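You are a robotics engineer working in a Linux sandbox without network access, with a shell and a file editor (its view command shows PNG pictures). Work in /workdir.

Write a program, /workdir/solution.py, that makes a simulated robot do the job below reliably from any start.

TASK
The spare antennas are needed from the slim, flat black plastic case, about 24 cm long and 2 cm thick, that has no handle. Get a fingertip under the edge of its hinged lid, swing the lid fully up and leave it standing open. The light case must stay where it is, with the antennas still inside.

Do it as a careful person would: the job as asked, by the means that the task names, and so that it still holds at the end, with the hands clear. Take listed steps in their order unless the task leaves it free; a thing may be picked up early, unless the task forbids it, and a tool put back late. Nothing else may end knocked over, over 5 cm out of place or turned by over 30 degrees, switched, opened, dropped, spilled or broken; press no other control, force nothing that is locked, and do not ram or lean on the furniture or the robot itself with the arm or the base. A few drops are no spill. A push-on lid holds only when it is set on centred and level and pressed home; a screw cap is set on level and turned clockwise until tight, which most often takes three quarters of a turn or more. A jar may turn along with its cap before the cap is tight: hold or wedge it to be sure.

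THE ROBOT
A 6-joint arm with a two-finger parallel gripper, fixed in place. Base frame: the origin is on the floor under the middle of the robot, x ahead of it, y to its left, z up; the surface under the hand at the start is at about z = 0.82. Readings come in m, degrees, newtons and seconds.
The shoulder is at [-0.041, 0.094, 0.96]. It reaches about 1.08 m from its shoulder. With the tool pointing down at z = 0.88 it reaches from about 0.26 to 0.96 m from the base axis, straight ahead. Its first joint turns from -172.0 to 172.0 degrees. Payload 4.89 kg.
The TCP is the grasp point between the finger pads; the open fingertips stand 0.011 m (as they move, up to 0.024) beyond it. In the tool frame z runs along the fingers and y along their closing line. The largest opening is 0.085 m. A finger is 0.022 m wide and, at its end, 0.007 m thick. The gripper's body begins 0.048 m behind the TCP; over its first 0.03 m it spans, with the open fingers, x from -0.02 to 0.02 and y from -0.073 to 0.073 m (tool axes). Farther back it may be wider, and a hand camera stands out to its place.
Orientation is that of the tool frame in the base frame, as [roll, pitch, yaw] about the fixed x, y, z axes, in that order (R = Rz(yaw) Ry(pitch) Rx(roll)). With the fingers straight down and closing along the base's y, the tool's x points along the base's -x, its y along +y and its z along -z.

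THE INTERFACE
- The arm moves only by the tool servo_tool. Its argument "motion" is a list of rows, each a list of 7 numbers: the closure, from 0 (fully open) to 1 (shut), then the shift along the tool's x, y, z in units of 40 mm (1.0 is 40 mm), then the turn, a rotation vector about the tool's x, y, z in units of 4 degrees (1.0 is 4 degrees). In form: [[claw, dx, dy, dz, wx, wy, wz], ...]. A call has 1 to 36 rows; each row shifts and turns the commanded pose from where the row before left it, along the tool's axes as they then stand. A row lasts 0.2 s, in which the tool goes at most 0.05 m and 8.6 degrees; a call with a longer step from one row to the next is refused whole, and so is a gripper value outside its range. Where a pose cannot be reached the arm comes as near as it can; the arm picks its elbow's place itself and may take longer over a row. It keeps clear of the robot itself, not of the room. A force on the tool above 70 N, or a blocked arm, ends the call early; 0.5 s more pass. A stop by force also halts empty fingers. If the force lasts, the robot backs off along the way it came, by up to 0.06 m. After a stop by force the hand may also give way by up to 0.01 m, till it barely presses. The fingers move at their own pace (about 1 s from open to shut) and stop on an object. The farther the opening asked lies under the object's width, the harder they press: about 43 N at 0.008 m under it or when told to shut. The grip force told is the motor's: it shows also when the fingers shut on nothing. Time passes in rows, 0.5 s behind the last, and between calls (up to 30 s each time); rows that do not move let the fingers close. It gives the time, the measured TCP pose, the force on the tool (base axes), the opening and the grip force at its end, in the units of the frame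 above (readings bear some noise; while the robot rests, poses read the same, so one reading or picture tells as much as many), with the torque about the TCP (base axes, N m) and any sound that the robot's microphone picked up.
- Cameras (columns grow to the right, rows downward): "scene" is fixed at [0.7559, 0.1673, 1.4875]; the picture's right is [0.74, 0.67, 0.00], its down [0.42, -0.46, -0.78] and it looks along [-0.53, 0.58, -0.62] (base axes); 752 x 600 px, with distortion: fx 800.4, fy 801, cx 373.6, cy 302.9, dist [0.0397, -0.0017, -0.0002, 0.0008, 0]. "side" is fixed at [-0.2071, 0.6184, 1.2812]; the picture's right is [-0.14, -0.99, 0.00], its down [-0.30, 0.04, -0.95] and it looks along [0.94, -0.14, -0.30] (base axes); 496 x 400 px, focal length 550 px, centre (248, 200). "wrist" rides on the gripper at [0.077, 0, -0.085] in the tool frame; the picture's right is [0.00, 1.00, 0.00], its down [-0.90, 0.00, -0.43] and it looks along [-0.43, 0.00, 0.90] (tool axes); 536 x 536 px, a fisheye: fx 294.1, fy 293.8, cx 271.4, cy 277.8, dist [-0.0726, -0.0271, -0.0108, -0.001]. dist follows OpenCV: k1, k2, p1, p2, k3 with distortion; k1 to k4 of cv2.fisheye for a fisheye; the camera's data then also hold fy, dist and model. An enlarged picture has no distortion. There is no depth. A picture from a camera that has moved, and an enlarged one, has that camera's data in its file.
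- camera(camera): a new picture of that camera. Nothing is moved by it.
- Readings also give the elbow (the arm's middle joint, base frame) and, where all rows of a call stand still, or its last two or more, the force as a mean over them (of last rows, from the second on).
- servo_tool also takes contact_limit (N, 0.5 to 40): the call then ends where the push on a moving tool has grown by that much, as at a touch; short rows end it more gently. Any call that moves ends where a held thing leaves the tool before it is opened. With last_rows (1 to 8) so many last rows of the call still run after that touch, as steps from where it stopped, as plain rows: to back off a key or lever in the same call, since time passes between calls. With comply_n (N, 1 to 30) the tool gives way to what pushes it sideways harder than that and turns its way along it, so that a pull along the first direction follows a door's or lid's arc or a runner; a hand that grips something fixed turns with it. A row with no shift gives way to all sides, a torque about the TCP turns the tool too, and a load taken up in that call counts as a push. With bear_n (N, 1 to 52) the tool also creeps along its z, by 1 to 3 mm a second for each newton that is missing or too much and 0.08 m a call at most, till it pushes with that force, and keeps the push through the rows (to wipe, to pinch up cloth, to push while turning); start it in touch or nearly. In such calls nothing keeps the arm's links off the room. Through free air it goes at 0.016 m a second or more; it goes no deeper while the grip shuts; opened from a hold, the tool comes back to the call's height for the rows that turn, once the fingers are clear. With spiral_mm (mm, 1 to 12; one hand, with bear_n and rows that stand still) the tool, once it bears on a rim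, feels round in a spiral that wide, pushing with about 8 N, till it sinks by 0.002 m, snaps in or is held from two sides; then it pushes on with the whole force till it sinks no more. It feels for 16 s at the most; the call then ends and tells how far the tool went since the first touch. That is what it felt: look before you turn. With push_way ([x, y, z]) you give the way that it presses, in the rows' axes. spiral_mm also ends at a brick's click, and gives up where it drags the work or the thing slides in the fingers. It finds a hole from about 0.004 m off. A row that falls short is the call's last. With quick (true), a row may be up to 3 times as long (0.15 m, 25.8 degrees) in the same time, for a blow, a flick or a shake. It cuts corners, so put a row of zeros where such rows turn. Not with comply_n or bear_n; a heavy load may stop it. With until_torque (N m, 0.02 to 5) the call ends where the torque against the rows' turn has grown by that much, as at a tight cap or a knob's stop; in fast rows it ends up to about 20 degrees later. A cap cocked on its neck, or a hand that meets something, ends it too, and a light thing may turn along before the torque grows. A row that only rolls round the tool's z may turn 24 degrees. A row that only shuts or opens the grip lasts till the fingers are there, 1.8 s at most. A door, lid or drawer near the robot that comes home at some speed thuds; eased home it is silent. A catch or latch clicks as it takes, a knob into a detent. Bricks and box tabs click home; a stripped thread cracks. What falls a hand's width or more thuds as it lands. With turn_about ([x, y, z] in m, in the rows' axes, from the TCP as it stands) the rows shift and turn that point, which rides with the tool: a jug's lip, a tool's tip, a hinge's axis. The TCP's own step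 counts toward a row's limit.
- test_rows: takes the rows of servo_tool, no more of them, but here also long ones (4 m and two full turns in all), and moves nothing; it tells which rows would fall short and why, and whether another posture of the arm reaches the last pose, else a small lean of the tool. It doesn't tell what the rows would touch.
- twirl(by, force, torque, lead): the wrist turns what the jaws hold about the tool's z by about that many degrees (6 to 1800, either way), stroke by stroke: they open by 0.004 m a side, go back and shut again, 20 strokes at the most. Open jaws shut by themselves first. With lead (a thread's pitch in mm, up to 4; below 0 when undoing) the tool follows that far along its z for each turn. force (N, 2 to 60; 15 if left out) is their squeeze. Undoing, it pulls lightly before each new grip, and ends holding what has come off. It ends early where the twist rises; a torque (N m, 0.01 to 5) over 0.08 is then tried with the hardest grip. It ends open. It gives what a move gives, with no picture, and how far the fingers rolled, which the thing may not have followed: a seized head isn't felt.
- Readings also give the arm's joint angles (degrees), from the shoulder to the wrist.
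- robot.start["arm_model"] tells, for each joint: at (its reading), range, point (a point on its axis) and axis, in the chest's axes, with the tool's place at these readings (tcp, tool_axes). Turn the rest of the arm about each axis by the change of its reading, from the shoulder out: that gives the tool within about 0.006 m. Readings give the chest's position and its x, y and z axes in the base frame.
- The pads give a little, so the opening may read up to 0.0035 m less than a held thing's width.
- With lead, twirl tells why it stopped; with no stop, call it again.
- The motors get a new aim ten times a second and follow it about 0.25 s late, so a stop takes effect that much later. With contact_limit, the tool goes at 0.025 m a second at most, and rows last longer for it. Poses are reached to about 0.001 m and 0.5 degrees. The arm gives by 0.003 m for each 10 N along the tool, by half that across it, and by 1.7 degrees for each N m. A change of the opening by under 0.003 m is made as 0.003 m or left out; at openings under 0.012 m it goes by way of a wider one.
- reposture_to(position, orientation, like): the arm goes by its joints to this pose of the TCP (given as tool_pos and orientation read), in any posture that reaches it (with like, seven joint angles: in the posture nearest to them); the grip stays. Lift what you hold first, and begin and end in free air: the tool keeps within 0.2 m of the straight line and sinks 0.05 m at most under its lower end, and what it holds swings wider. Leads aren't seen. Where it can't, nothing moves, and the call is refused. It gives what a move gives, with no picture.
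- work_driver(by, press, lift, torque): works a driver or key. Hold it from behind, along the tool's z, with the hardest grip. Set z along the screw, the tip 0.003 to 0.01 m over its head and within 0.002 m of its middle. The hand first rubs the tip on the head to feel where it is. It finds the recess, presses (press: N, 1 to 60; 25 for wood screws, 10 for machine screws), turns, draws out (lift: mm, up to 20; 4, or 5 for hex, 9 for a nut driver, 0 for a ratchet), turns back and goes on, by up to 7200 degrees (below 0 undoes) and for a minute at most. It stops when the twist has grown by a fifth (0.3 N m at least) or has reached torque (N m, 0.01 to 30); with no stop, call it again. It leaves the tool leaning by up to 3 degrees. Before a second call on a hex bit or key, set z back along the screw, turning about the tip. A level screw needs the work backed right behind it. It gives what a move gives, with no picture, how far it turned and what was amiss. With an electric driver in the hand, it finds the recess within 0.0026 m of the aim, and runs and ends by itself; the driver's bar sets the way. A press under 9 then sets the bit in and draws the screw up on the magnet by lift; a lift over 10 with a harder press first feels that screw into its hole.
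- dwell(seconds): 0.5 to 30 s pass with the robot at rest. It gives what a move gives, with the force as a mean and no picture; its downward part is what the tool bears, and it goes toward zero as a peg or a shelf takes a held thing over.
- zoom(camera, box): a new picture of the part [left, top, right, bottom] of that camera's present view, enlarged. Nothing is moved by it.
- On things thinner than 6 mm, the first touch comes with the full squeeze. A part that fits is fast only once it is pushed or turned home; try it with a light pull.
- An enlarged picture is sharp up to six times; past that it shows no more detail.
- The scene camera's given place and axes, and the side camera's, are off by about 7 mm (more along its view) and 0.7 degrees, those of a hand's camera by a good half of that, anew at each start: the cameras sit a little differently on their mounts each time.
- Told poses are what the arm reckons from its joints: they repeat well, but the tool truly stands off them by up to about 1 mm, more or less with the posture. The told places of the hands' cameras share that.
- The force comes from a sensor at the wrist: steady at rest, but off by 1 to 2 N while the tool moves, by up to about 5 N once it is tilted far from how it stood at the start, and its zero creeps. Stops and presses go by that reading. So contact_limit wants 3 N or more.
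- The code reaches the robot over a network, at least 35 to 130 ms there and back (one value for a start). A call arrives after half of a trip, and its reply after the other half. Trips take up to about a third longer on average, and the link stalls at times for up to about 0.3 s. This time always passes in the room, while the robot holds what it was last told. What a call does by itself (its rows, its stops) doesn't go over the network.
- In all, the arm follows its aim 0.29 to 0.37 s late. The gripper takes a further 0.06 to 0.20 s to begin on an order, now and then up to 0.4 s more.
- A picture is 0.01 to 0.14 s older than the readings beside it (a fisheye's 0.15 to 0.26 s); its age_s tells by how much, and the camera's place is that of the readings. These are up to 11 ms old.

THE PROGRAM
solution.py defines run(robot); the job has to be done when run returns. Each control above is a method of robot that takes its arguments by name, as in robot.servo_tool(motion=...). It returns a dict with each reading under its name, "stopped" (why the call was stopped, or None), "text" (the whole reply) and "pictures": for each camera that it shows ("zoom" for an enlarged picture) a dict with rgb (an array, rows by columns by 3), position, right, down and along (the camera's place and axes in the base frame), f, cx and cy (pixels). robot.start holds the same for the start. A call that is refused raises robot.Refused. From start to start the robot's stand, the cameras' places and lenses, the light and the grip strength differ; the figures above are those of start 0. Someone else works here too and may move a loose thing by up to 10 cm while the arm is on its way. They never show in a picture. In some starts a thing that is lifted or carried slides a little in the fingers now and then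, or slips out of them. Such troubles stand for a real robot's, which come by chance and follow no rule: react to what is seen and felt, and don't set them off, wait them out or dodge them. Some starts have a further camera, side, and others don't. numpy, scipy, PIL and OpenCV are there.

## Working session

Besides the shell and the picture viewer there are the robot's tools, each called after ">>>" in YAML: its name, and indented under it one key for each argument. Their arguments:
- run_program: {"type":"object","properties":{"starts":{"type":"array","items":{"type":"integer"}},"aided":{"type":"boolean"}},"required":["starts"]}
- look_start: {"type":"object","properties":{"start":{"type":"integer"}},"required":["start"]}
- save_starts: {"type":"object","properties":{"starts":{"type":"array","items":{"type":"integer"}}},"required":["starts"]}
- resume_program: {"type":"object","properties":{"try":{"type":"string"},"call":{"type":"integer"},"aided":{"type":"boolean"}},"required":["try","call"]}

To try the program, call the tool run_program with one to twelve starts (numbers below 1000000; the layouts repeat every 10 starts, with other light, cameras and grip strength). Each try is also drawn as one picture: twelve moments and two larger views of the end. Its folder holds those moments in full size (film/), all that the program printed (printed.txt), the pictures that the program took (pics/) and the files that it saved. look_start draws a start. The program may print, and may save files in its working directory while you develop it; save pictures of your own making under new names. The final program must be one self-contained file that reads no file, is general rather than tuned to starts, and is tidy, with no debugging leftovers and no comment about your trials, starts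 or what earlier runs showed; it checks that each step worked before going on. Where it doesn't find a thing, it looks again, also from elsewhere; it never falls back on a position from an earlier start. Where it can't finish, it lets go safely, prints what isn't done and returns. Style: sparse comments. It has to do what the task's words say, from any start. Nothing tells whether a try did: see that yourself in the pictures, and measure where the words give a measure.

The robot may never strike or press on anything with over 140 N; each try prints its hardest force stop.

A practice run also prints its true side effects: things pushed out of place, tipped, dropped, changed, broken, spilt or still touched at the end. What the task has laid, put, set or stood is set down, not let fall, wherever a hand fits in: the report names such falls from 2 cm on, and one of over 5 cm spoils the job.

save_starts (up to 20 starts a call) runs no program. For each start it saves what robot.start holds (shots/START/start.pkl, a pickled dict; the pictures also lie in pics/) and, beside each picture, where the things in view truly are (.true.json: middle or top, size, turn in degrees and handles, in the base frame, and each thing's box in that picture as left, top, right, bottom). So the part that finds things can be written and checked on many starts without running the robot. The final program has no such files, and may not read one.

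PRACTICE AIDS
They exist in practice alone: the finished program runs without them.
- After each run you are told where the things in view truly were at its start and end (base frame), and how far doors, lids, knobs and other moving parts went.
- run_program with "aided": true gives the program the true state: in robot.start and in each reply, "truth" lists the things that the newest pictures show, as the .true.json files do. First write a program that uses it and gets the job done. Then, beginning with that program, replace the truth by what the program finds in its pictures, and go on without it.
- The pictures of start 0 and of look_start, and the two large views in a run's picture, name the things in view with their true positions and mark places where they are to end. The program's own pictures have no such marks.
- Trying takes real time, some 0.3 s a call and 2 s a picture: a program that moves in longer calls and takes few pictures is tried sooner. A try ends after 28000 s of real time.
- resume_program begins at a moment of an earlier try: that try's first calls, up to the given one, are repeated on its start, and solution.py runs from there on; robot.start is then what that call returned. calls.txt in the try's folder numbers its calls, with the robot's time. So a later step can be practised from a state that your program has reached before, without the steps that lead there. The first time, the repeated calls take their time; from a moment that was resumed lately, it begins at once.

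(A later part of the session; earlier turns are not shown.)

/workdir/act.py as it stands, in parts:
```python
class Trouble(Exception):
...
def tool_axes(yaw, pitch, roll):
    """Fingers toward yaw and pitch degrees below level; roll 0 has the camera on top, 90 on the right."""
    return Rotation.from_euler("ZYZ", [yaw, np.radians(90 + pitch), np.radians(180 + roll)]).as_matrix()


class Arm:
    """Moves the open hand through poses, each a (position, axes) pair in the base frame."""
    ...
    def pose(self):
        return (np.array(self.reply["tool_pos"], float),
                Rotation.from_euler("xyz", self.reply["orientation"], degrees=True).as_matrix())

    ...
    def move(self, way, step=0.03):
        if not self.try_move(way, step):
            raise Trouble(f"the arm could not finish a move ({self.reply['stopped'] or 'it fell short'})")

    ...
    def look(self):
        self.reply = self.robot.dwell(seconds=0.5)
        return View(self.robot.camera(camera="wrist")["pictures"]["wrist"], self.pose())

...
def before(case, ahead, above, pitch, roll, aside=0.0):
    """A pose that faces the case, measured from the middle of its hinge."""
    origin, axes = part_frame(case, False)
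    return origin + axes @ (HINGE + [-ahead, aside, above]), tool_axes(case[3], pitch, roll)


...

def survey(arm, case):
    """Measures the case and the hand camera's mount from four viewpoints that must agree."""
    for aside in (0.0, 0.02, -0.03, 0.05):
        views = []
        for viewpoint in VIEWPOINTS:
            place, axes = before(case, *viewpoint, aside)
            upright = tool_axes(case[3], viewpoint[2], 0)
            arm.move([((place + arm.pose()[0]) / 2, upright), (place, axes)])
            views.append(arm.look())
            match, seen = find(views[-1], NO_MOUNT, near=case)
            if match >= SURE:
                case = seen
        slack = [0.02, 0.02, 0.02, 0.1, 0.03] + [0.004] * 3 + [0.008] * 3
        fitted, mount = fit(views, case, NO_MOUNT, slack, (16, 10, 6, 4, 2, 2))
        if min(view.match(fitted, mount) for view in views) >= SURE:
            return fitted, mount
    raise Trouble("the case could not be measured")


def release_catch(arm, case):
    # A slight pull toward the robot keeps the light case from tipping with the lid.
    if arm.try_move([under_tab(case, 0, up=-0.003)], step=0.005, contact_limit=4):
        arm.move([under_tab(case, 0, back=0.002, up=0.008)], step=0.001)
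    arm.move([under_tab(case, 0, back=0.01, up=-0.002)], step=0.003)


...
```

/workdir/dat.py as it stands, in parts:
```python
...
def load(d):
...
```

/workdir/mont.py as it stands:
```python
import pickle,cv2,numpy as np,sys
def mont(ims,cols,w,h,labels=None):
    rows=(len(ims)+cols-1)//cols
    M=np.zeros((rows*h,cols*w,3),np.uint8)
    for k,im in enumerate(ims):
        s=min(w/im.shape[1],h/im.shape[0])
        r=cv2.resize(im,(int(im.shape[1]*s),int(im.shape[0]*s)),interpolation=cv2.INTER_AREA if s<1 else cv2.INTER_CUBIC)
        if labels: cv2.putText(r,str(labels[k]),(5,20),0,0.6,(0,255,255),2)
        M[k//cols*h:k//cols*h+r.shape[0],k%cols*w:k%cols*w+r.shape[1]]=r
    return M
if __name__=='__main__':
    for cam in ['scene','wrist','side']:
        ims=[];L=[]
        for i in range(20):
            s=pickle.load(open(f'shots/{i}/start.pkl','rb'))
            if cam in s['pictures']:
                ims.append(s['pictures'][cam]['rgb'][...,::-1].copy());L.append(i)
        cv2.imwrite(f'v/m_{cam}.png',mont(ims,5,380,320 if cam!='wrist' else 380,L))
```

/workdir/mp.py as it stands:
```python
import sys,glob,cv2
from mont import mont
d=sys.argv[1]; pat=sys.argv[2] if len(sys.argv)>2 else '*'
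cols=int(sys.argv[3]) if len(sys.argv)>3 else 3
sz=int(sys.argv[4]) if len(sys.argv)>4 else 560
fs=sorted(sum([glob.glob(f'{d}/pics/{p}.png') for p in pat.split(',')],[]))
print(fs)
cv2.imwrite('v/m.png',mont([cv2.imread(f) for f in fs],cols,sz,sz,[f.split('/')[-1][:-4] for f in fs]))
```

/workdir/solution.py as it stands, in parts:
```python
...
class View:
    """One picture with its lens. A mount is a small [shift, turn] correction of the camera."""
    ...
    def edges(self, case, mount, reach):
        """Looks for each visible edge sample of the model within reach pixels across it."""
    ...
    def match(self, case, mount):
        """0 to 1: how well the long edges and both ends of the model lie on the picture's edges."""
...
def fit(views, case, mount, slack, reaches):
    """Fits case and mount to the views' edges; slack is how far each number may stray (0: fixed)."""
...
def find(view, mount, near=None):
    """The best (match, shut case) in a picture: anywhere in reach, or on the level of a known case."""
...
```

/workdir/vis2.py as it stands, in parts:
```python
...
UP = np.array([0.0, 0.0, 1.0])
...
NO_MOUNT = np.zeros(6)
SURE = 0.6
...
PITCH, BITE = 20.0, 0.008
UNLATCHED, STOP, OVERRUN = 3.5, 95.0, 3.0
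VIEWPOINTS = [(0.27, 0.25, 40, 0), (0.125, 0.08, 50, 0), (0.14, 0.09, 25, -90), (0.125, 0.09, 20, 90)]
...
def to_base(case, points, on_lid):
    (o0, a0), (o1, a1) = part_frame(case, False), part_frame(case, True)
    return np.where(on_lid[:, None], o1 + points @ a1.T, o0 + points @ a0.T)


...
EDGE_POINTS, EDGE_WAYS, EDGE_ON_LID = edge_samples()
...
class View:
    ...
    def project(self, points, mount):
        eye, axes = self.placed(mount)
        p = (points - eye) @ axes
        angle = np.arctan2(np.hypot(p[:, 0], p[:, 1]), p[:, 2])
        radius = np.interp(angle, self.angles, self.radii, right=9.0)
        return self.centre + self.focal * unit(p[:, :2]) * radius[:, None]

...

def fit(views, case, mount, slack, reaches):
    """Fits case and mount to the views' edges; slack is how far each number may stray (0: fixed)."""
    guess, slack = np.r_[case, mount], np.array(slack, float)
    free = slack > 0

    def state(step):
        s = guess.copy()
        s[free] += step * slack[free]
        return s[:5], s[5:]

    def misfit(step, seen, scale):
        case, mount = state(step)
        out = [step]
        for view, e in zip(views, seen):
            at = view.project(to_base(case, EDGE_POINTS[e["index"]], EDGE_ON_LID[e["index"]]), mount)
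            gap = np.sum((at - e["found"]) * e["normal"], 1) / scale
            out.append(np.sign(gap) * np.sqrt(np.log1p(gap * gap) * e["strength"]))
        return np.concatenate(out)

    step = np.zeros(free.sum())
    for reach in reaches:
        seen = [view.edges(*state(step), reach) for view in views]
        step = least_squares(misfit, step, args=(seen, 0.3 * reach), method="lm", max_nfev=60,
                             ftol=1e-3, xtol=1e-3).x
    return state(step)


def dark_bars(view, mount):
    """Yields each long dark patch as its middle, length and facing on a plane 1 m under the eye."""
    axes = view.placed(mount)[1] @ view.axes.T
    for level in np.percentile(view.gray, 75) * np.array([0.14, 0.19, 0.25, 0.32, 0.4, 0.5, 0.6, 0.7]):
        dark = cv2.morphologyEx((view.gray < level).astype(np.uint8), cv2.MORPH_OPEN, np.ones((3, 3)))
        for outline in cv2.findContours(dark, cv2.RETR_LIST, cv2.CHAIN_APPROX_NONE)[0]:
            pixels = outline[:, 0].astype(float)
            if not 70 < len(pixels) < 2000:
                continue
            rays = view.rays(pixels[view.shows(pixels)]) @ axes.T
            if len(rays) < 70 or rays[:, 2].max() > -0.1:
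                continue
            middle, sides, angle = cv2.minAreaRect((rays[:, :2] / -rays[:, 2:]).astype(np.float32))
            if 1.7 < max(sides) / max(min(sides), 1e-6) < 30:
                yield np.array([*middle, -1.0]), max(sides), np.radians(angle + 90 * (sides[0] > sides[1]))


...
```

>>> run_program:
  starts: [100,101,102,103,104,105]

```text
start 100: the program ran to its end; ended at 59 s after 38 calls; force stops 0; side effects: none; picture: runs/010_start100/film.png
truly, at the start (base frame, m): antenna case lid middle [0.506, 0.647, 0.895], turned to -0.0 degrees (shut 0.0, open 95.0); inverter test button middle [-0.021, 0.403, 0.995], slid to -0.0 (shut 0.0, open 0.004); inverter middle [-0.035, 0.488, 0.905], turned 45.0 degrees; inverter cord middle [0.124, 0.741, 0.839]; inverter output lead middle [0.063, 0.758, 0.826]; inverter plug middle [0.186, 0.85, 0.95], turned -45.0 degrees
truly, at the end (base frame, m): antenna case lid middle [0.526, 0.67, 0.921], turned to 95.0 degrees (shut 0.0, open 95.0); video antenna middle [0.55, 0.614, 0.883], turned 139.0 degrees; antenna case middle [0.508, 0.65, 0.883], turned 49.0 degrees; video antenna middle [0.466, 0.685, 0.883], turned 139.0 degrees; inverter plug middle [0.186, 0.85, 0.95], turned -45.0 degrees; inverter cord middle [0.124, 0.741, 0.839]; dust blower middle [0.426, 0.181, 0.924], turned -143.0 degrees; dust blower power switch middle [0.437, 0.088, 0.958], turned to -0.0 degrees (shut 0.0, open 50.0); inverter test button middle [-0.021, 0.403, 0.995], slid to -0.0 (shut 0.0, open 0.004)
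truly, parts that move: antenna case lid turns from 0 (shut) to 95 (open) degrees: -0 at the start, -0 to 95 on the way, 95 at the end; inverter test button slides from 0 (shut) to 4 (open) mm: -0 at the start, -0 to -0 on the way, -0 at the end; dust blower power switch turns from 0 (shut) to 50 (open) degrees: -0 at the start, -0 to -0 on the way, -0 at the end
The lid stands open at 95 degrees; the case is 3 mm from where it was measured.

start 101: the program ran to its end; ended at 61 s after 38 calls; force stops 0; side effects: none; picture: runs/010_start101/film.png
truly, at the start (base frame, m): antenna case lid middle [0.435, 0.717, 0.895], turned to -0.0 degrees (shut 0.0, open 95.0); inverter test button middle [-0.092, 0.474, 0.995], slid to -0.0 (shut 0.0, open 0.004); inverter middle [-0.106, 0.559, 0.905], turned 45.0 degrees; inverter cord middle [0.053, 0.812, 0.839]
truly, at the end (base frame, m): antenna case lid middle [0.455, 0.741, 0.921], turned to 95.0 degrees (shut 0.0, open 95.0); video antenna middle [0.48, 0.685, 0.883], turned 139.0 degrees; antenna case middle [0.438, 0.72, 0.883], turned 49.0 degrees; video antenna middle [0.396, 0.756, 0.883], turned 139.0 degrees; inverter plug middle [0.115, 0.921, 0.95], turned -45.0 degrees; inverter cord middle [0.053, 0.812, 0.839]; dust blower middle [0.356, 0.252, 0.924], turned -143.0 degrees; dust blower power switch middle [0.366, 0.159, 0.958], turned to -0.0 degrees (shut 0.0, open 50.0); inverter test button middle [-0.092, 0.474, 0.995], slid to -0.0 (shut 0.0, open 0.004)
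truly, parts that move: antenna case lid turns from 0 (shut) to 95 (open) degrees: -0 at the start, -0 to 95 on the way, 95 at the end; inverter test button slides from 0 (shut) to 4 (open) mm: -0 at the start, -0 to -0 on the way, -0 at the end; dust blower power switch turns from 0 (shut) to 50 (open) degrees: -0 at the start, -0 to -0 on the way, -0 at the end
The lid stands open at 94 degrees; the case is 3 mm from where it was measured.

start 102: the program ran to its end; ended at 58 s after 38 calls; force stops 0; side effects: none; picture: runs/010_start102/film.png
truly, at the start (base frame, m): antenna case lid middle [0.47, 0.682, 0.895], turned to -0.0 degrees (shut 0.0, open 95.0); inverter test button middle [-0.057, 0.438, 0.995], slid to -0.0 (shut 0.0, open 0.004); inverter middle [-0.071, 0.523, 0.905], turned 45.0 degrees; inverter plug middle [0.15, 0.885, 0.95], turned -45.0 degrees; inverter cord middle [0.088, 0.777, 0.839]
truly, at the end (base frame, m): antenna case lid middle [0.49, 0.705, 0.921], turned to 95.0 degrees (shut 0.0, open 95.0); video antenna middle [0.513, 0.648, 0.883], turned 139.0 degrees; antenna case middle [0.472, 0.684, 0.883], turned 49.0 degrees; video antenna middle [0.43, 0.721, 0.883], turned 139.0 degrees; inverter plug middle [0.15, 0.885, 0.95], turned -45.0 degrees; inverter cord middle [0.088, 0.777, 0.839]; dust blower middle [0.391, 0.216, 0.924], turned -143.0 degrees; dust blower power switch middle [0.401, 0.124, 0.958], turned to -0.0 degrees (shut 0.0, open 50.0)
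truly, parts that move: antenna case lid turns from 0 (shut) to 95 (open) degrees: -0 at the start, -0 to 95 on the way, 95 at the end; inverter test button slides from 0 (shut) to 4 (open) mm: -0 at the start, -0 to -0 on the way, -0 at the end; dust blower power switch turns from 0 (shut) to 50 (open) degrees: -0 at the start, -0 to -0 on the way, -0 at the end
The lid stands open at 95 degrees; the case is 2 mm from where it was measured.

start 103: the program ran to its end; ended at 60 s after 38 calls; force stops 0; side effects: none; picture: runs/010_start103/film.png
truly, at the start (base frame, m): antenna case lid middle [0.506, 0.647, 0.895], turned to -0.0 degrees (shut 0.0, open 95.0); dust blower power switch middle [0.437, 0.088, 0.958], turned to -0.0 degrees (shut 0.0, open 50.0); dust blower middle [0.426, 0.181, 0.924], turned -143.0 degrees
truly, at the end (base frame, m): antenna case lid middle [0.526, 0.67, 0.921], turned to 95.0 degrees (shut 0.0, open 95.0); video antenna middle [0.55, 0.613, 0.883], turned 139.0 degrees; antenna case middle [0.508, 0.649, 0.883], turned 49.0 degrees; video antenna middle [0.467, 0.685, 0.883], turned 139.0 degrees; inverter plug middle [0.186, 0.85, 0.95], turned -45.0 degrees; inverter cord middle [0.124, 0.741, 0.839]; dust blower middle [0.426, 0.181, 0.924], turned -143.0 degrees; dust blower power switch middle [0.437, 0.088, 0.958], turned to -0.0 degrees (shut 0.0, open 50.0)
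truly, parts that move: antenna case lid turns from 0 (shut) to 95 (open) degrees: -0 at the start, -0 to 95 on the way, 95 at the end; dust blower power switch turns from 0 (shut) to 50 (open) degrees: -0 at the start, -0 to -0 on the way, -0 at the end
The lid stands open at 95 degrees; the case is 2 mm from where it was measured.

start 104: the program ran to its end; ended at 82 s after 50 calls; force stops 0; side effects: none; picture: runs/010_start104/film.png
truly, at the start (base frame, m): antenna case lid middle [0.435, 0.717, 0.895], turned to -0.0 degrees (shut 0.0, open 95.0); inverter test button middle [-0.092, 0.474, 0.995], slid to -0.0 (shut 0.0, open 0.004); inverter middle [-0.106, 0.559, 0.905], turned 45.0 degrees; dust blower power switch middle [0.366, 0.159, 0.958], turned to -0.0 degrees (shut 0.0, open 50.0); dust blower middle [0.356, 0.252, 0.924], turned -143.0 degrees
truly, at the end (base frame, m): antenna case lid middle [0.456, 0.741, 0.921], turned to 95.0 degrees (shut 0.0, open 95.0); video antenna middle [0.479, 0.684, 0.883], turned 139.0 degrees; antenna case middle [0.438, 0.721, 0.883], turned 49.0 degrees; video antenna middle [0.396, 0.757, 0.883], turned 139.0 degrees; inverter plug middle [0.115, 0.921, 0.95], turned -45.0 degrees; inverter cord middle [0.053, 0.812, 0.839]; dust blower middle [0.356, 0.252, 0.924], turned -143.0 degrees; inverter test button middle [-0.092, 0.474, 0.995], slid to -0.0 (shut 0.0, open 0.004); dust blower power switch middle [0.366, 0.159, 0.958], turned to -0.0 degrees (shut 0.0, open 50.0)
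truly, parts that move: antenna case lid turns from 0 (shut) to 95 (open) degrees: -0 at the start, -0 to 95 on the way, 95 at the end; inverter test button slides from 0 (shut) to 4 (open) mm: -0 at the start, -0 to -0 on the way, -0 at the end; dust blower power switch turns from 0 (shut) to 50 (open) degrees: -0 at the start, -0 to -0 on the way, -0 at the end
The lid stands open at 95 degrees; the case is 3 mm from where it was measured.

start 105: the program ran to its end; ended at 65 s after 38 calls; force stops 0; side effects: none; picture: runs/010_start105/film.png
truly, at the start (base frame, m): antenna case lid middle [0.47, 0.682, 0.895], turned to -0.0 degrees (shut 0.0, open 95.0); inverter test button middle [-0.056, 0.438, 0.995], slid to -0.0 (shut 0.0, open 0.004); antenna case middle [0.471, 0.683, 0.883], turned 49.0 degrees; inverter middle [-0.071, 0.523, 0.905], turned 45.0 degrees; inverter cord middle [0.088, 0.777, 0.839]; inverter plug middle [0.15, 0.885, 0.95], turned -45.0 degrees; dust blower power switch middle [0.401, 0.124, 0.958], turned to -0.0 degrees (shut 0.0, open 50.0); dust blower middle [0.391, 0.216, 0.924], turned -143.0 degrees
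truly, at the end (base frame, m): antenna case lid middle [0.49, 0.704, 0.921], turned to 95.0 degrees (shut 0.0, open 95.0); video antenna middle [0.513, 0.647, 0.883], turned 139.0 degrees; antenna case middle [0.472, 0.684, 0.883], turned 49.0 degrees; video antenna middle [0.43, 0.72, 0.883], turned 139.0 degrees; inverter plug middle [0.15, 0.885, 0.95], turned -45.0 degrees; inverter cord middle [0.088, 0.777, 0.839]; dust blower middle [0.391, 0.216, 0.924], turned -143.0 degrees; inverter test button middle [-0.056, 0.438, 0.995], slid to -0.0 (shut 0.0, open 0.004); dust blower power switch middle [0.401, 0.124, 0.958], turned to -0.0 degrees (shut 0.0, open 50.0)
truly, parts that move: antenna case lid turns from 0 (shut) to 95 (open) degrees: -0 at the start, -0 to 95 on the way, 95 at the end; inverter test button slides from 0 (shut) to 4 (open) mm: -0 at the start, -0 to -0 on the way, -0 at the end; dust blower power switch turns from 0 (shut) to 50 (open) degrees: -0 at the start, -0 to -0 on the way, -0 at the end
The lid stands open at 95 degrees; the case is 0 mm from where it was measured.
```

View /workdir/runs/010_start100/film.png

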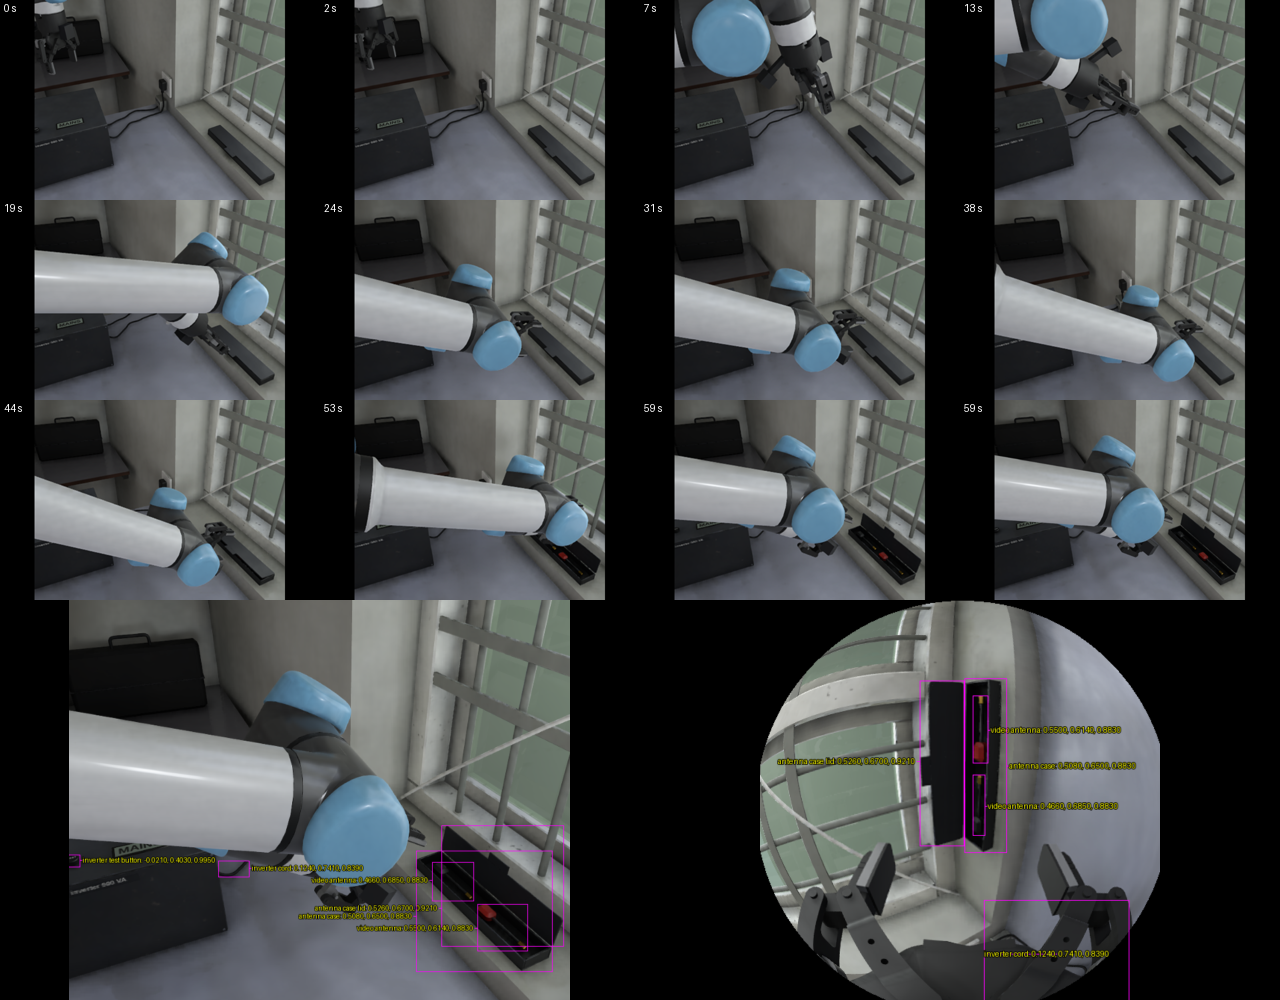

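```bash
cd /workdir && cat runs/010_start104/calls.txt | tr '\n' ';'; ls runs/010_start104/pics; python3 mp.py runs/010_start104 '*wrist*' 4 400
```

```text
1 1.5 s servo_tool;2 2.5 s dwell;3 2.5 s camera;4 2.6 s camera;5 2.7 s camera;6 5.6 s servo_tool;7 6.6 s dwell;8 6.7 s camera;9 8.1 s servo_tool;10 12.6 s reposture_to;11 13.6 s servo_tool;12 14.7 s dwell;13 14.7 s camera;14 17.4 s servo_tool;15 18.4 s dwell;16 18.4 s camera;17 23.4 s servo_tool;18 24.4 s dwell;19 24.5 s camera;20 31.0 s servo_tool;21 32.1 s dwell;22 32.1 s camera;23 36.7 s servo_tool;24 37.8 s dwell;25 37.8 s camera;26 40.6 s servo_tool;27 41.7 s dwell;28 41.8 s camera;29 46.5 s servo_tool;30 47.5 s dwell;31 47.5 s camera;32 54.2 s servo_tool;33 55.2 s dwell;34 55.3 s camera;35 57.3 s servo_tool;36 58.3 s dwell;37 58.4 s camera;38 60.6 s servo_tool;39 63.4 s servo_tool;40 64.9 s servo_tool;41 66.0 s servo_tool;42 67.1 s dwell;43 67.1 s camera;44 75.1 s servo_tool;45 76.1 s servo_tool;46 78.2 s servo_tool;47 79.0 s servo_tool;48 80.1 s dwell;49 80.1 s camera;50 81.5 s servo_tool;000_scene.json
000_scene.png
000_side.json
000_side.png
000_wrist.json
000_wrist.png
003_wrist.json
003_wrist.png
004_scene.json
004_scene.png
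005_side.json
005_side.png
008_wrist.json
008_wrist.png
015_wrist.json
015_wrist.png
018_wrist.json
018_wrist.png
022_wrist.json
022_wrist.png
026_wrist.json
026_wrist.png
030_wrist.json
030_wrist.png
033_wrist.json
033_wrist.png
038_wrist.json
038_wrist.png
042_wrist.json
042_wrist.png
045_wrist.json
045_wrist.png
053_wrist.json
053_wrist.png
060_wrist.json
060_wrist.png
['runs/010_start104/pics/000_wrist.png', 'runs/010_start104/pics/003_wrist.png', 'runs/010_start104/pics/008_wrist.png', 'runs/010_start104/pics/015_wrist.png', 'runs/010_start104/pics/018_wrist.png', 'runs/010_start104/pics/022_wrist.png', 'runs/010_start104/pics/026_wrist.png', 'runs/010_start104/pics/030_wrist.png', 'runs/010_start104/pics/033_wrist.png', 'runs/010_start104/pics/038_wrist.png', 'runs/010_start104/pics/042_wrist.png', 'runs/010_start104/pics/045_wrist.png', 'runs/010_start104/pics/053_wrist.png', 'runs/010_start104/pics/060_wrist.png']
```

```bash
cd /workdir && cat > rp.py <<'EOF'
import json,glob,cv2,numpy as np,importlib
import solution as S
from scipy.spatial.transform import Rotation as Rot
np.set_printoptions(suppress=True,linewidth=200,precision=2)
CEN=np.array([[0.5064,0.6478],[0.4711,0.6832],[0.4357,0.7185]])
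def pic(f):
    p=json.load(open(f[:-4]+'.json')); p['rgb']=cv2.imread(f)[...,::-1].copy(); return p
def wrists(d):
    fs=sorted(glob.glob(d+'/pics/*_wrist.png')); out=[]
    for f in fs:
        p=pic(f); v=S.View(p)
        a=np.radians(25.5)
        C=np.array([[0,1,0],[-np.cos(a),0,-np.sin(a)],[-np.sin(a),0,np.cos(a)]]).T
        R=v.axes@C.T
        v.tool=(v.eye-R@[0.077,0,-0.085],R); v.rgb=p['rgb']; v.name=f[-13:-10]; out.append(v)
    return out
def err(c):
    t=CEN[np.argmin(np.linalg.norm(CEN-c[:2],axis=1))]; y=np.radians(49)
    n=np.array([np.cos(y),np.sin(y)]);l=np.array([-n[1],n[0]]);d=c[:2]-t
    return np.round([d@n*1000,d@l*1000,(c[2]-0.873)*1000,np.degrees(c[3]-y),np.degrees(c[4])],1)
def draw(v,case,mount,sc=2):
    im=cv2.resize(v.rgb[...,::-1],None,fx=sc,fy=sc,interpolation=cv2.INTER_CUBIC)
    im=(255*(im/255.)**0.7).astype(np.uint8)
    e=v.edges(case,mount,2)
    at=e['found']-e['offset'][:,None]*e['normal']
    for a,s,sh,o in zip(at,e['strength'],e['shown'],e['offset']):
        c=(255,0,0) if not sh else (0,255,0) if s>0.2 and abs(o)<1 else (0,0,255)
        cv2.circle(im,tuple(np.round((a+0.5)*sc-0.5).astype(int).tolist()),1,c,-1)
    return im
EOF
cat > t6.py <<'EOF'
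from rp import *
import sys
from mont import mont
V=wrists('runs/010_start104'); Z=np.zeros(6)
m,c=S.find(V[2],Z); print(m,err(c))
for grp in (V[3:7],V[7:11]):
    for v in grp:
        m,s=S.find(v,Z,c); print(v.name,round(m,2),err(s) if s is not None else None)
        if m>=0.6:c=s
    f,mt=S.fit(grp,c,Z,[0.02, 0.02, 0.02, 0.1, 0.03] + [0.004] * 3 + [0.008] * 3,(16, 10, 6, 4, 2, 2))
    print(err(f),mt*1000,[round(v.match(f,mt),2) for v in grp])
    if grp[0] is V[3]: cv2.imwrite('v/m.png',mont([draw(v,f,mt) for v in grp],2,800,800))
EOF
python3 t6.py; cat runs/010_start104/pics/015_wrist.json
```

```text
0.8284687112603901 [ 2.7 -9.3 -2.   0.2  0. ]
015 0.89 [ 0.8 10.6 -1.9 -0.   0. ]
018 0.84 [-0.8  9.4 -2.2  0.2  0. ]
022 0.75 [-1.5 -0.9 -8.4 -0.1  0. ]
026 0.88 [ 4.5  3.5  7.4 -0.4  0. ]
[-21.2   7.4  15.4  -0.3   0.9] [ -1.12  17.53 -22.77  10.55   8.81   5.6 ] [0.86, 0.77, 0.07, 0.83]
030 0.88 [ 1.1 11.1 -1.9 -0.1  0. ]
033 0.86 [-0.4  9.4 -2.3  0.1  0. ]
038 0.77 [-1.4 -0.9 -8.3 -0.1  0. ]
042 0.9 [ 4.3  3.5  7.2 -0.4  0. ]
[ 0.3  1.  -0.2  0.2  0.9] [ 6.22 -2.22 -2.36 -4.47  8.39 -1.39] [0.89, 0.87, 0.85, 0.9]
{"position": [0.2745, 0.5186, 1.2562], "right": [0.7547, -0.656, 0.0067], "down": [-0.5961, -0.6898, -0.4109], "along": [0.2742, 0.3062, -0.9117], "f": 294.1, "cx": 271.4, "cy": 277.8, "fy": 293.8, "dist": [-0.0726, -0.0271, -0.0108, -0.001], "model": "fisheye", "age_s": 0.181}
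```

View /workdir/v/m.png

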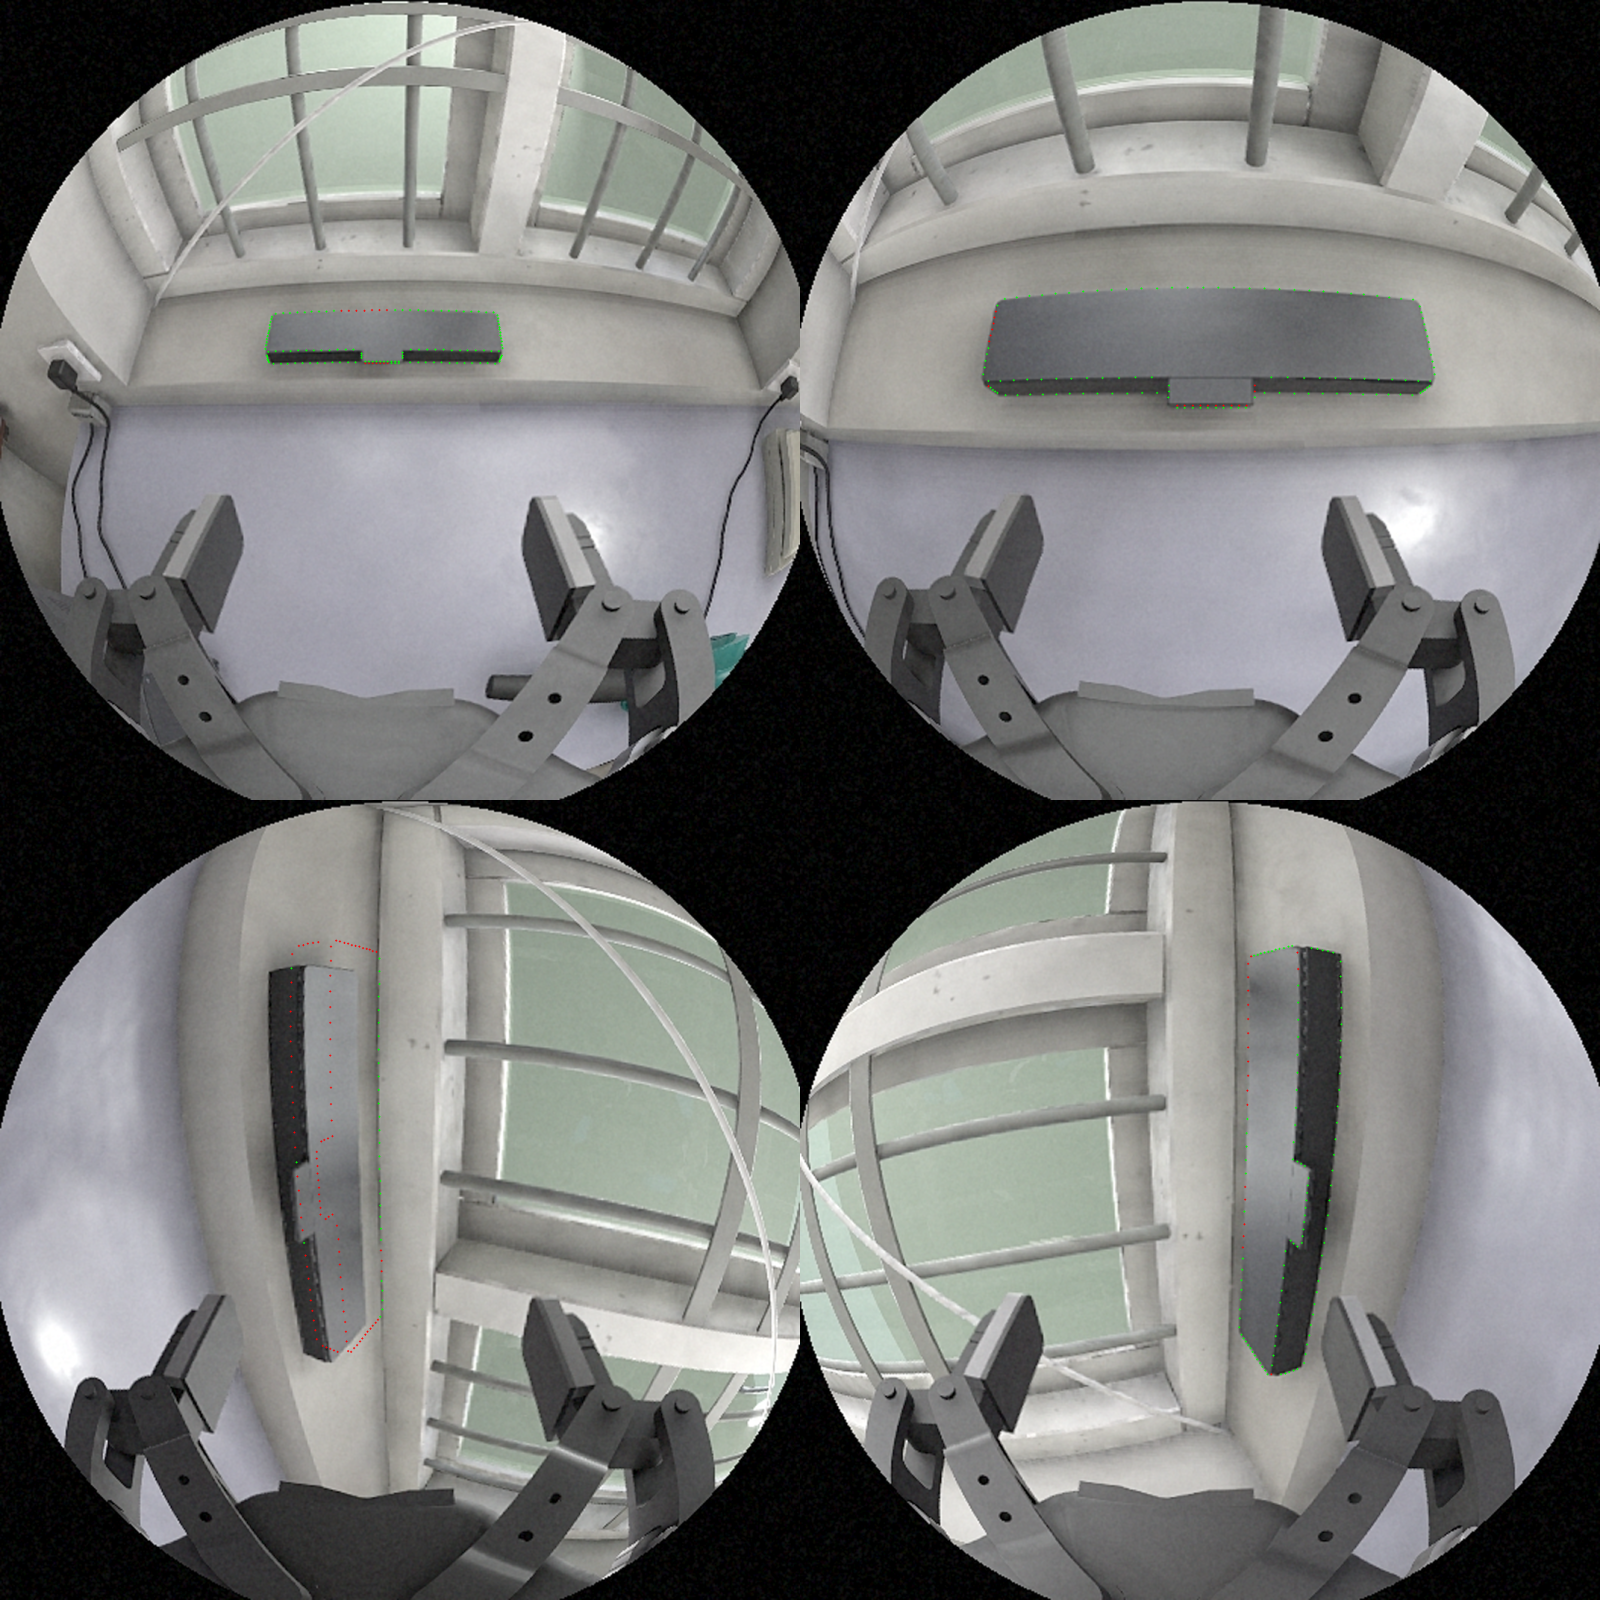

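```bash
cd /workdir && for d in runs/007_*; do cat $d/printed.txt | cut -c1-400; echo; done
```

```text
V0  lid -0.0 piv n0 l0 z0 yaw 49.0 tilt 0 |V4  lid -0.0 piv n0 l0 z0 yaw 49.0 tilt 0 |pop  lid 12.0 piv n0 l0 z0 yaw 49.0 tilt 0 |end  lid 95.0 piv n1 l-0 z0 yaw 49.0 tilt 0 |

V0  lid -0.0 piv n0 l0 z0 yaw 49.0 tilt 0 |V4  lid -0.0 piv n0 l0 z0 yaw 49.0 tilt 0 |pop  lid 10.7 piv n0 l0 z0 yaw 49.0 tilt 0 |end  lid 78.3 piv n0 l0 z0 yaw 49.0 tilt 0 |

V0  lid -0.0 piv n0 l0 z0 yaw 49.0 tilt 0 |V4  lid -0.0 piv n0 l0 z0 yaw 49.0 tilt 0 |pop  lid 11.9 piv n-1 l-1 z0 yaw 49.0 tilt 0 |end  lid 85.5 piv n1 l-1 z0 yaw 49.0 tilt 0 |

V0  lid -0.0 piv n0 l0 z0 yaw 49.0 tilt 0 |V4  lid -0.0 piv n0 l0 z0 yaw 49.0 tilt 0 |pop  lid 6.9 piv n0 l0 z0 yaw 49.0 tilt 0 |end  lid 57.0 piv n1 l-0 z0 yaw 49.0 tilt 0 |

V0  lid -0.0 piv n0 l0 z0 yaw 49.0 tilt 0 |V4  lid -0.0 piv n0 l0 z0 yaw 49.0 tilt 0 |pop  lid 10.9 piv n0 l0 z0 yaw 49.0 tilt 0 |end  lid 58.1 piv n1 l-0 z0 yaw 49.0 tilt 0 |

V0  lid -0.0 piv n0 l0 z0 yaw 49.0 tilt 0 |V4  lid -0.0 piv n0 l0 z0 yaw 49.0 tilt 0 |pop  lid 9.4 piv n0 l0 z0 yaw 49.0 tilt 0 |end  lid 95.0 piv n1 l-0 z0 yaw 49.0 tilt 0 |

V0  lid -0.0 piv n0 l0 z0 yaw 49.0 tilt 0 |V4  lid -0.0 piv n0 l0 z0 yaw 49.0 tilt 0 |pop  lid 10.5 piv n0 l0 z0 yaw 49.0 tilt 0 |end  lid 95.0 piv n1 l-0 z0 yaw 49.0 tilt 0 |

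V0  lid -0.0 piv n0 l0 z0 yaw 49.0 tilt 0 |V4  lid -0.0 piv n0 l0 z0 yaw 49.0 tilt 0 |pop  lid 11.2 piv n0 l0 z0 yaw 49.0 tilt 0 |end  lid 29.4 piv n1 l1 z0 yaw 49.0 tilt 0 |
```

```bash
cd /workdir && python3 - <<'EOF'
s=open('vis2.py').read()
old=s[s.index('def fit('):s.index('def dark_bars')]
new='''def fit(views, case, mount, slack, reaches, sightings=None):
    """Fits case and mount to the views' edges, beginning with those of each view's own sighting if given.

    slack is how far each number may stray (0: fixed); reaches are the search widths of the rounds.
    """
    guess, slack = np.r_[case, mount], np.array(slack, float)
    free = slack > 0

    def state(step):
        s = guess.copy()
        s[free] += step * slack[free]
        return s[:5], s[5:]

    def misfit(step, seen, scale):
        case, mount = state(step)
        out = [step]
        for view, e in zip(views, seen):
            at = view.project(to_base(case, EDGE_POINTS[e["index"]], EDGE_ON_LID[e["index"]]), mount)
            gap = np.sum((at - e["found"]) * e["normal"], 1) / scale
            out.append(np.sign(gap) * np.sqrt(np.log1p(gap * gap) * e["strength"]))
        return np.concatenate(out)

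    def solve(step, seen, scale):
        return least_squares(misfit, step, args=(seen, scale), method="lm", max_nfev=60, ftol=1e-3, xtol=1e-3).x

    step = np.zeros(free.sum())
    if sightings:
        seen = [view.edges(sighting, mount, 2) for view, sighting in zip(views, sightings)]
        step = solve(solve(step, seen, 20.0), seen, 2.0)
    for reach in reaches:
        step = solve(step, [view.edges(*state(step), reach) for view in views], 0.3 * reach)
    return state(step)


'''
s=s.replace(old,new).replace('3.5, 95.0, 3.0','3.5, 95.0, 2.0')
open('vis2.py','w').write(s)
a=open('act.py').read()
old=a[a.index('def survey('):a.index('def release_catch')]
new='''def survey(arm, case):
    """Measures the case and the hand camera's mount from four viewpoints that must agree."""
    for aside in (0.0, 0.02, -0.03, 0.05):
        views, sightings = [], []
        for viewpoint in VIEWPOINTS:
            place, axes = before(case, *viewpoint, aside)
            upright = tool_axes(case[3], viewpoint[2], 0)
            arm.move([((place + arm.pose()[0]) / 2, upright), (place, axes)])
            views.append(arm.look())
            match, seen = find(views[-1], NO_MOUNT, near=case)
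            if match >= SURE:
                case = seen
            sightings.append(case)
        slack = [0.02, 0.02, 0.02, 0.1, 0.03] + [0.004] * 3 + [0.008] * 3
        fitted, mount = fit(views, case, NO_MOUNT, slack, (4, 2, 2), sightings)
        if min(view.match(fitted, mount) for view in views) >= SURE:
            return fitted, mount
    raise Trouble("the case could not be measured")


'''
open('act.py','w').write(a.replace(old,new))
EOF
cat > devtail.py <<'EOF'


np.set_printoptions(suppress=True,linewidth=200,precision=2)
_T={}
def _err(c):
    if c is None: return None
    t=_T.get('c')
    if t is None: return None
    n=np.array([np.cos(t[3]),np.sin(t[3]),0]);l=np.cross(UP,n);d=c[:3]-t[:3]
    return np.round([d@n*1000,d@l*1000,d[2]*1000,np.degrees(c[3]-t[3]),np.degrees(c[4]-t[4])],1).tolist()
def _upd(r):
    for l in r.get('truth',[]):
        if l['name']=='antenna case lid':
            ax=np.array(l['axis']); yaw=np.arctan2(-ax[0],ax[1])
            if abs(np.degrees(yaw)-49)<0.7: yaw=np.radians(49)
            p=np.array(l['pivot'])-0.025*np.array([np.cos(yaw),np.sin(yaw),0])
            _T['c']=np.array([p[0],p[1],0.873,yaw,np.radians(l['now'])]); _T.setdefault('c0',_T['c'])
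def _look(self):
    self.reply=self.robot.dwell(seconds=0.5); r=self.robot.camera(camera='wrist'); _upd(r)
    return View(r['pictures']['wrist'],self.pose())
Arm.look=_look
_find,_follow,_survey,_run=find,follow,survey,run
def find(v,m,near=None):
    r=_find(v,m,near); print('f%.2f'%r[0],end=' '); return r
def follow(v,c,m):
    r=_follow(v,c,m); print('\n  F%.2f'%r[0],_err(r[1]),'lid',round(np.degrees(_T['c'][4]),1),'moved',[-x for x in _err(_T['c0'])[:4]],end=' '); return r
def survey(arm,c):
    r=_survey(arm,c); print('\n  S',_err(r[0]),r[1]*1000,end=''); return r
_try=Arm.try_move
def _tm(self,way,step=0.03,**k):
    ok=_try(self,way,step,**k)
    if not ok: print('!!',self.reply['stopped'],k,end=' ')
    return ok
Arm.try_move=_tm
EOF
cat vis2.py act.py devtail.py > solution.py
sed -i 's/(16, 10, 6, 4, 2, 2))/(4,2,2),ss)/; s/^    for v in grp:/    ss=[]\n    for v in grp:/; s/^        if m>=0.6:c=s/        if m>=0.6:c=s\n        ss.append(c)/' t6.py; python3 t6.py
```

```text
f0.83 0.8284687112603901 [ 2.7 -9.3 -2.   0.2  0. ]
f0.89 015 0.89 [ 0.8 10.6 -1.9 -0.   0. ]
f0.84 018 0.84 [-0.8  9.4 -2.2  0.2  0. ]
f0.75 022 0.75 [-1.5 -0.9 -8.4 -0.1  0. ]
f0.88 026 0.88 [ 4.5  3.5  7.4 -0.4  0. ]
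[-0.1  1.  -0.   0.2  0.8] [ 6.72 -2.18 -2.84 -4.68  6.6  -2.34] [0.89, 0.82, 0.81, 0.89]
f0.88 030 0.88 [ 1.1 11.1 -1.9 -0.1  0. ]
f0.86 033 0.86 [-0.4  9.4 -2.3  0.1  0. ]
f0.77 038 0.77 [-1.4 -0.9 -8.3 -0.1  0. ]
f0.90 042 0.9 [ 4.3  3.5  7.2 -0.4  0. ]
[ 0.3  1.  -0.2  0.2  0.9] [ 6.22 -2.23 -2.35 -4.49  8.4  -1.38] [0.89, 0.87, 0.85, 0.9]
```

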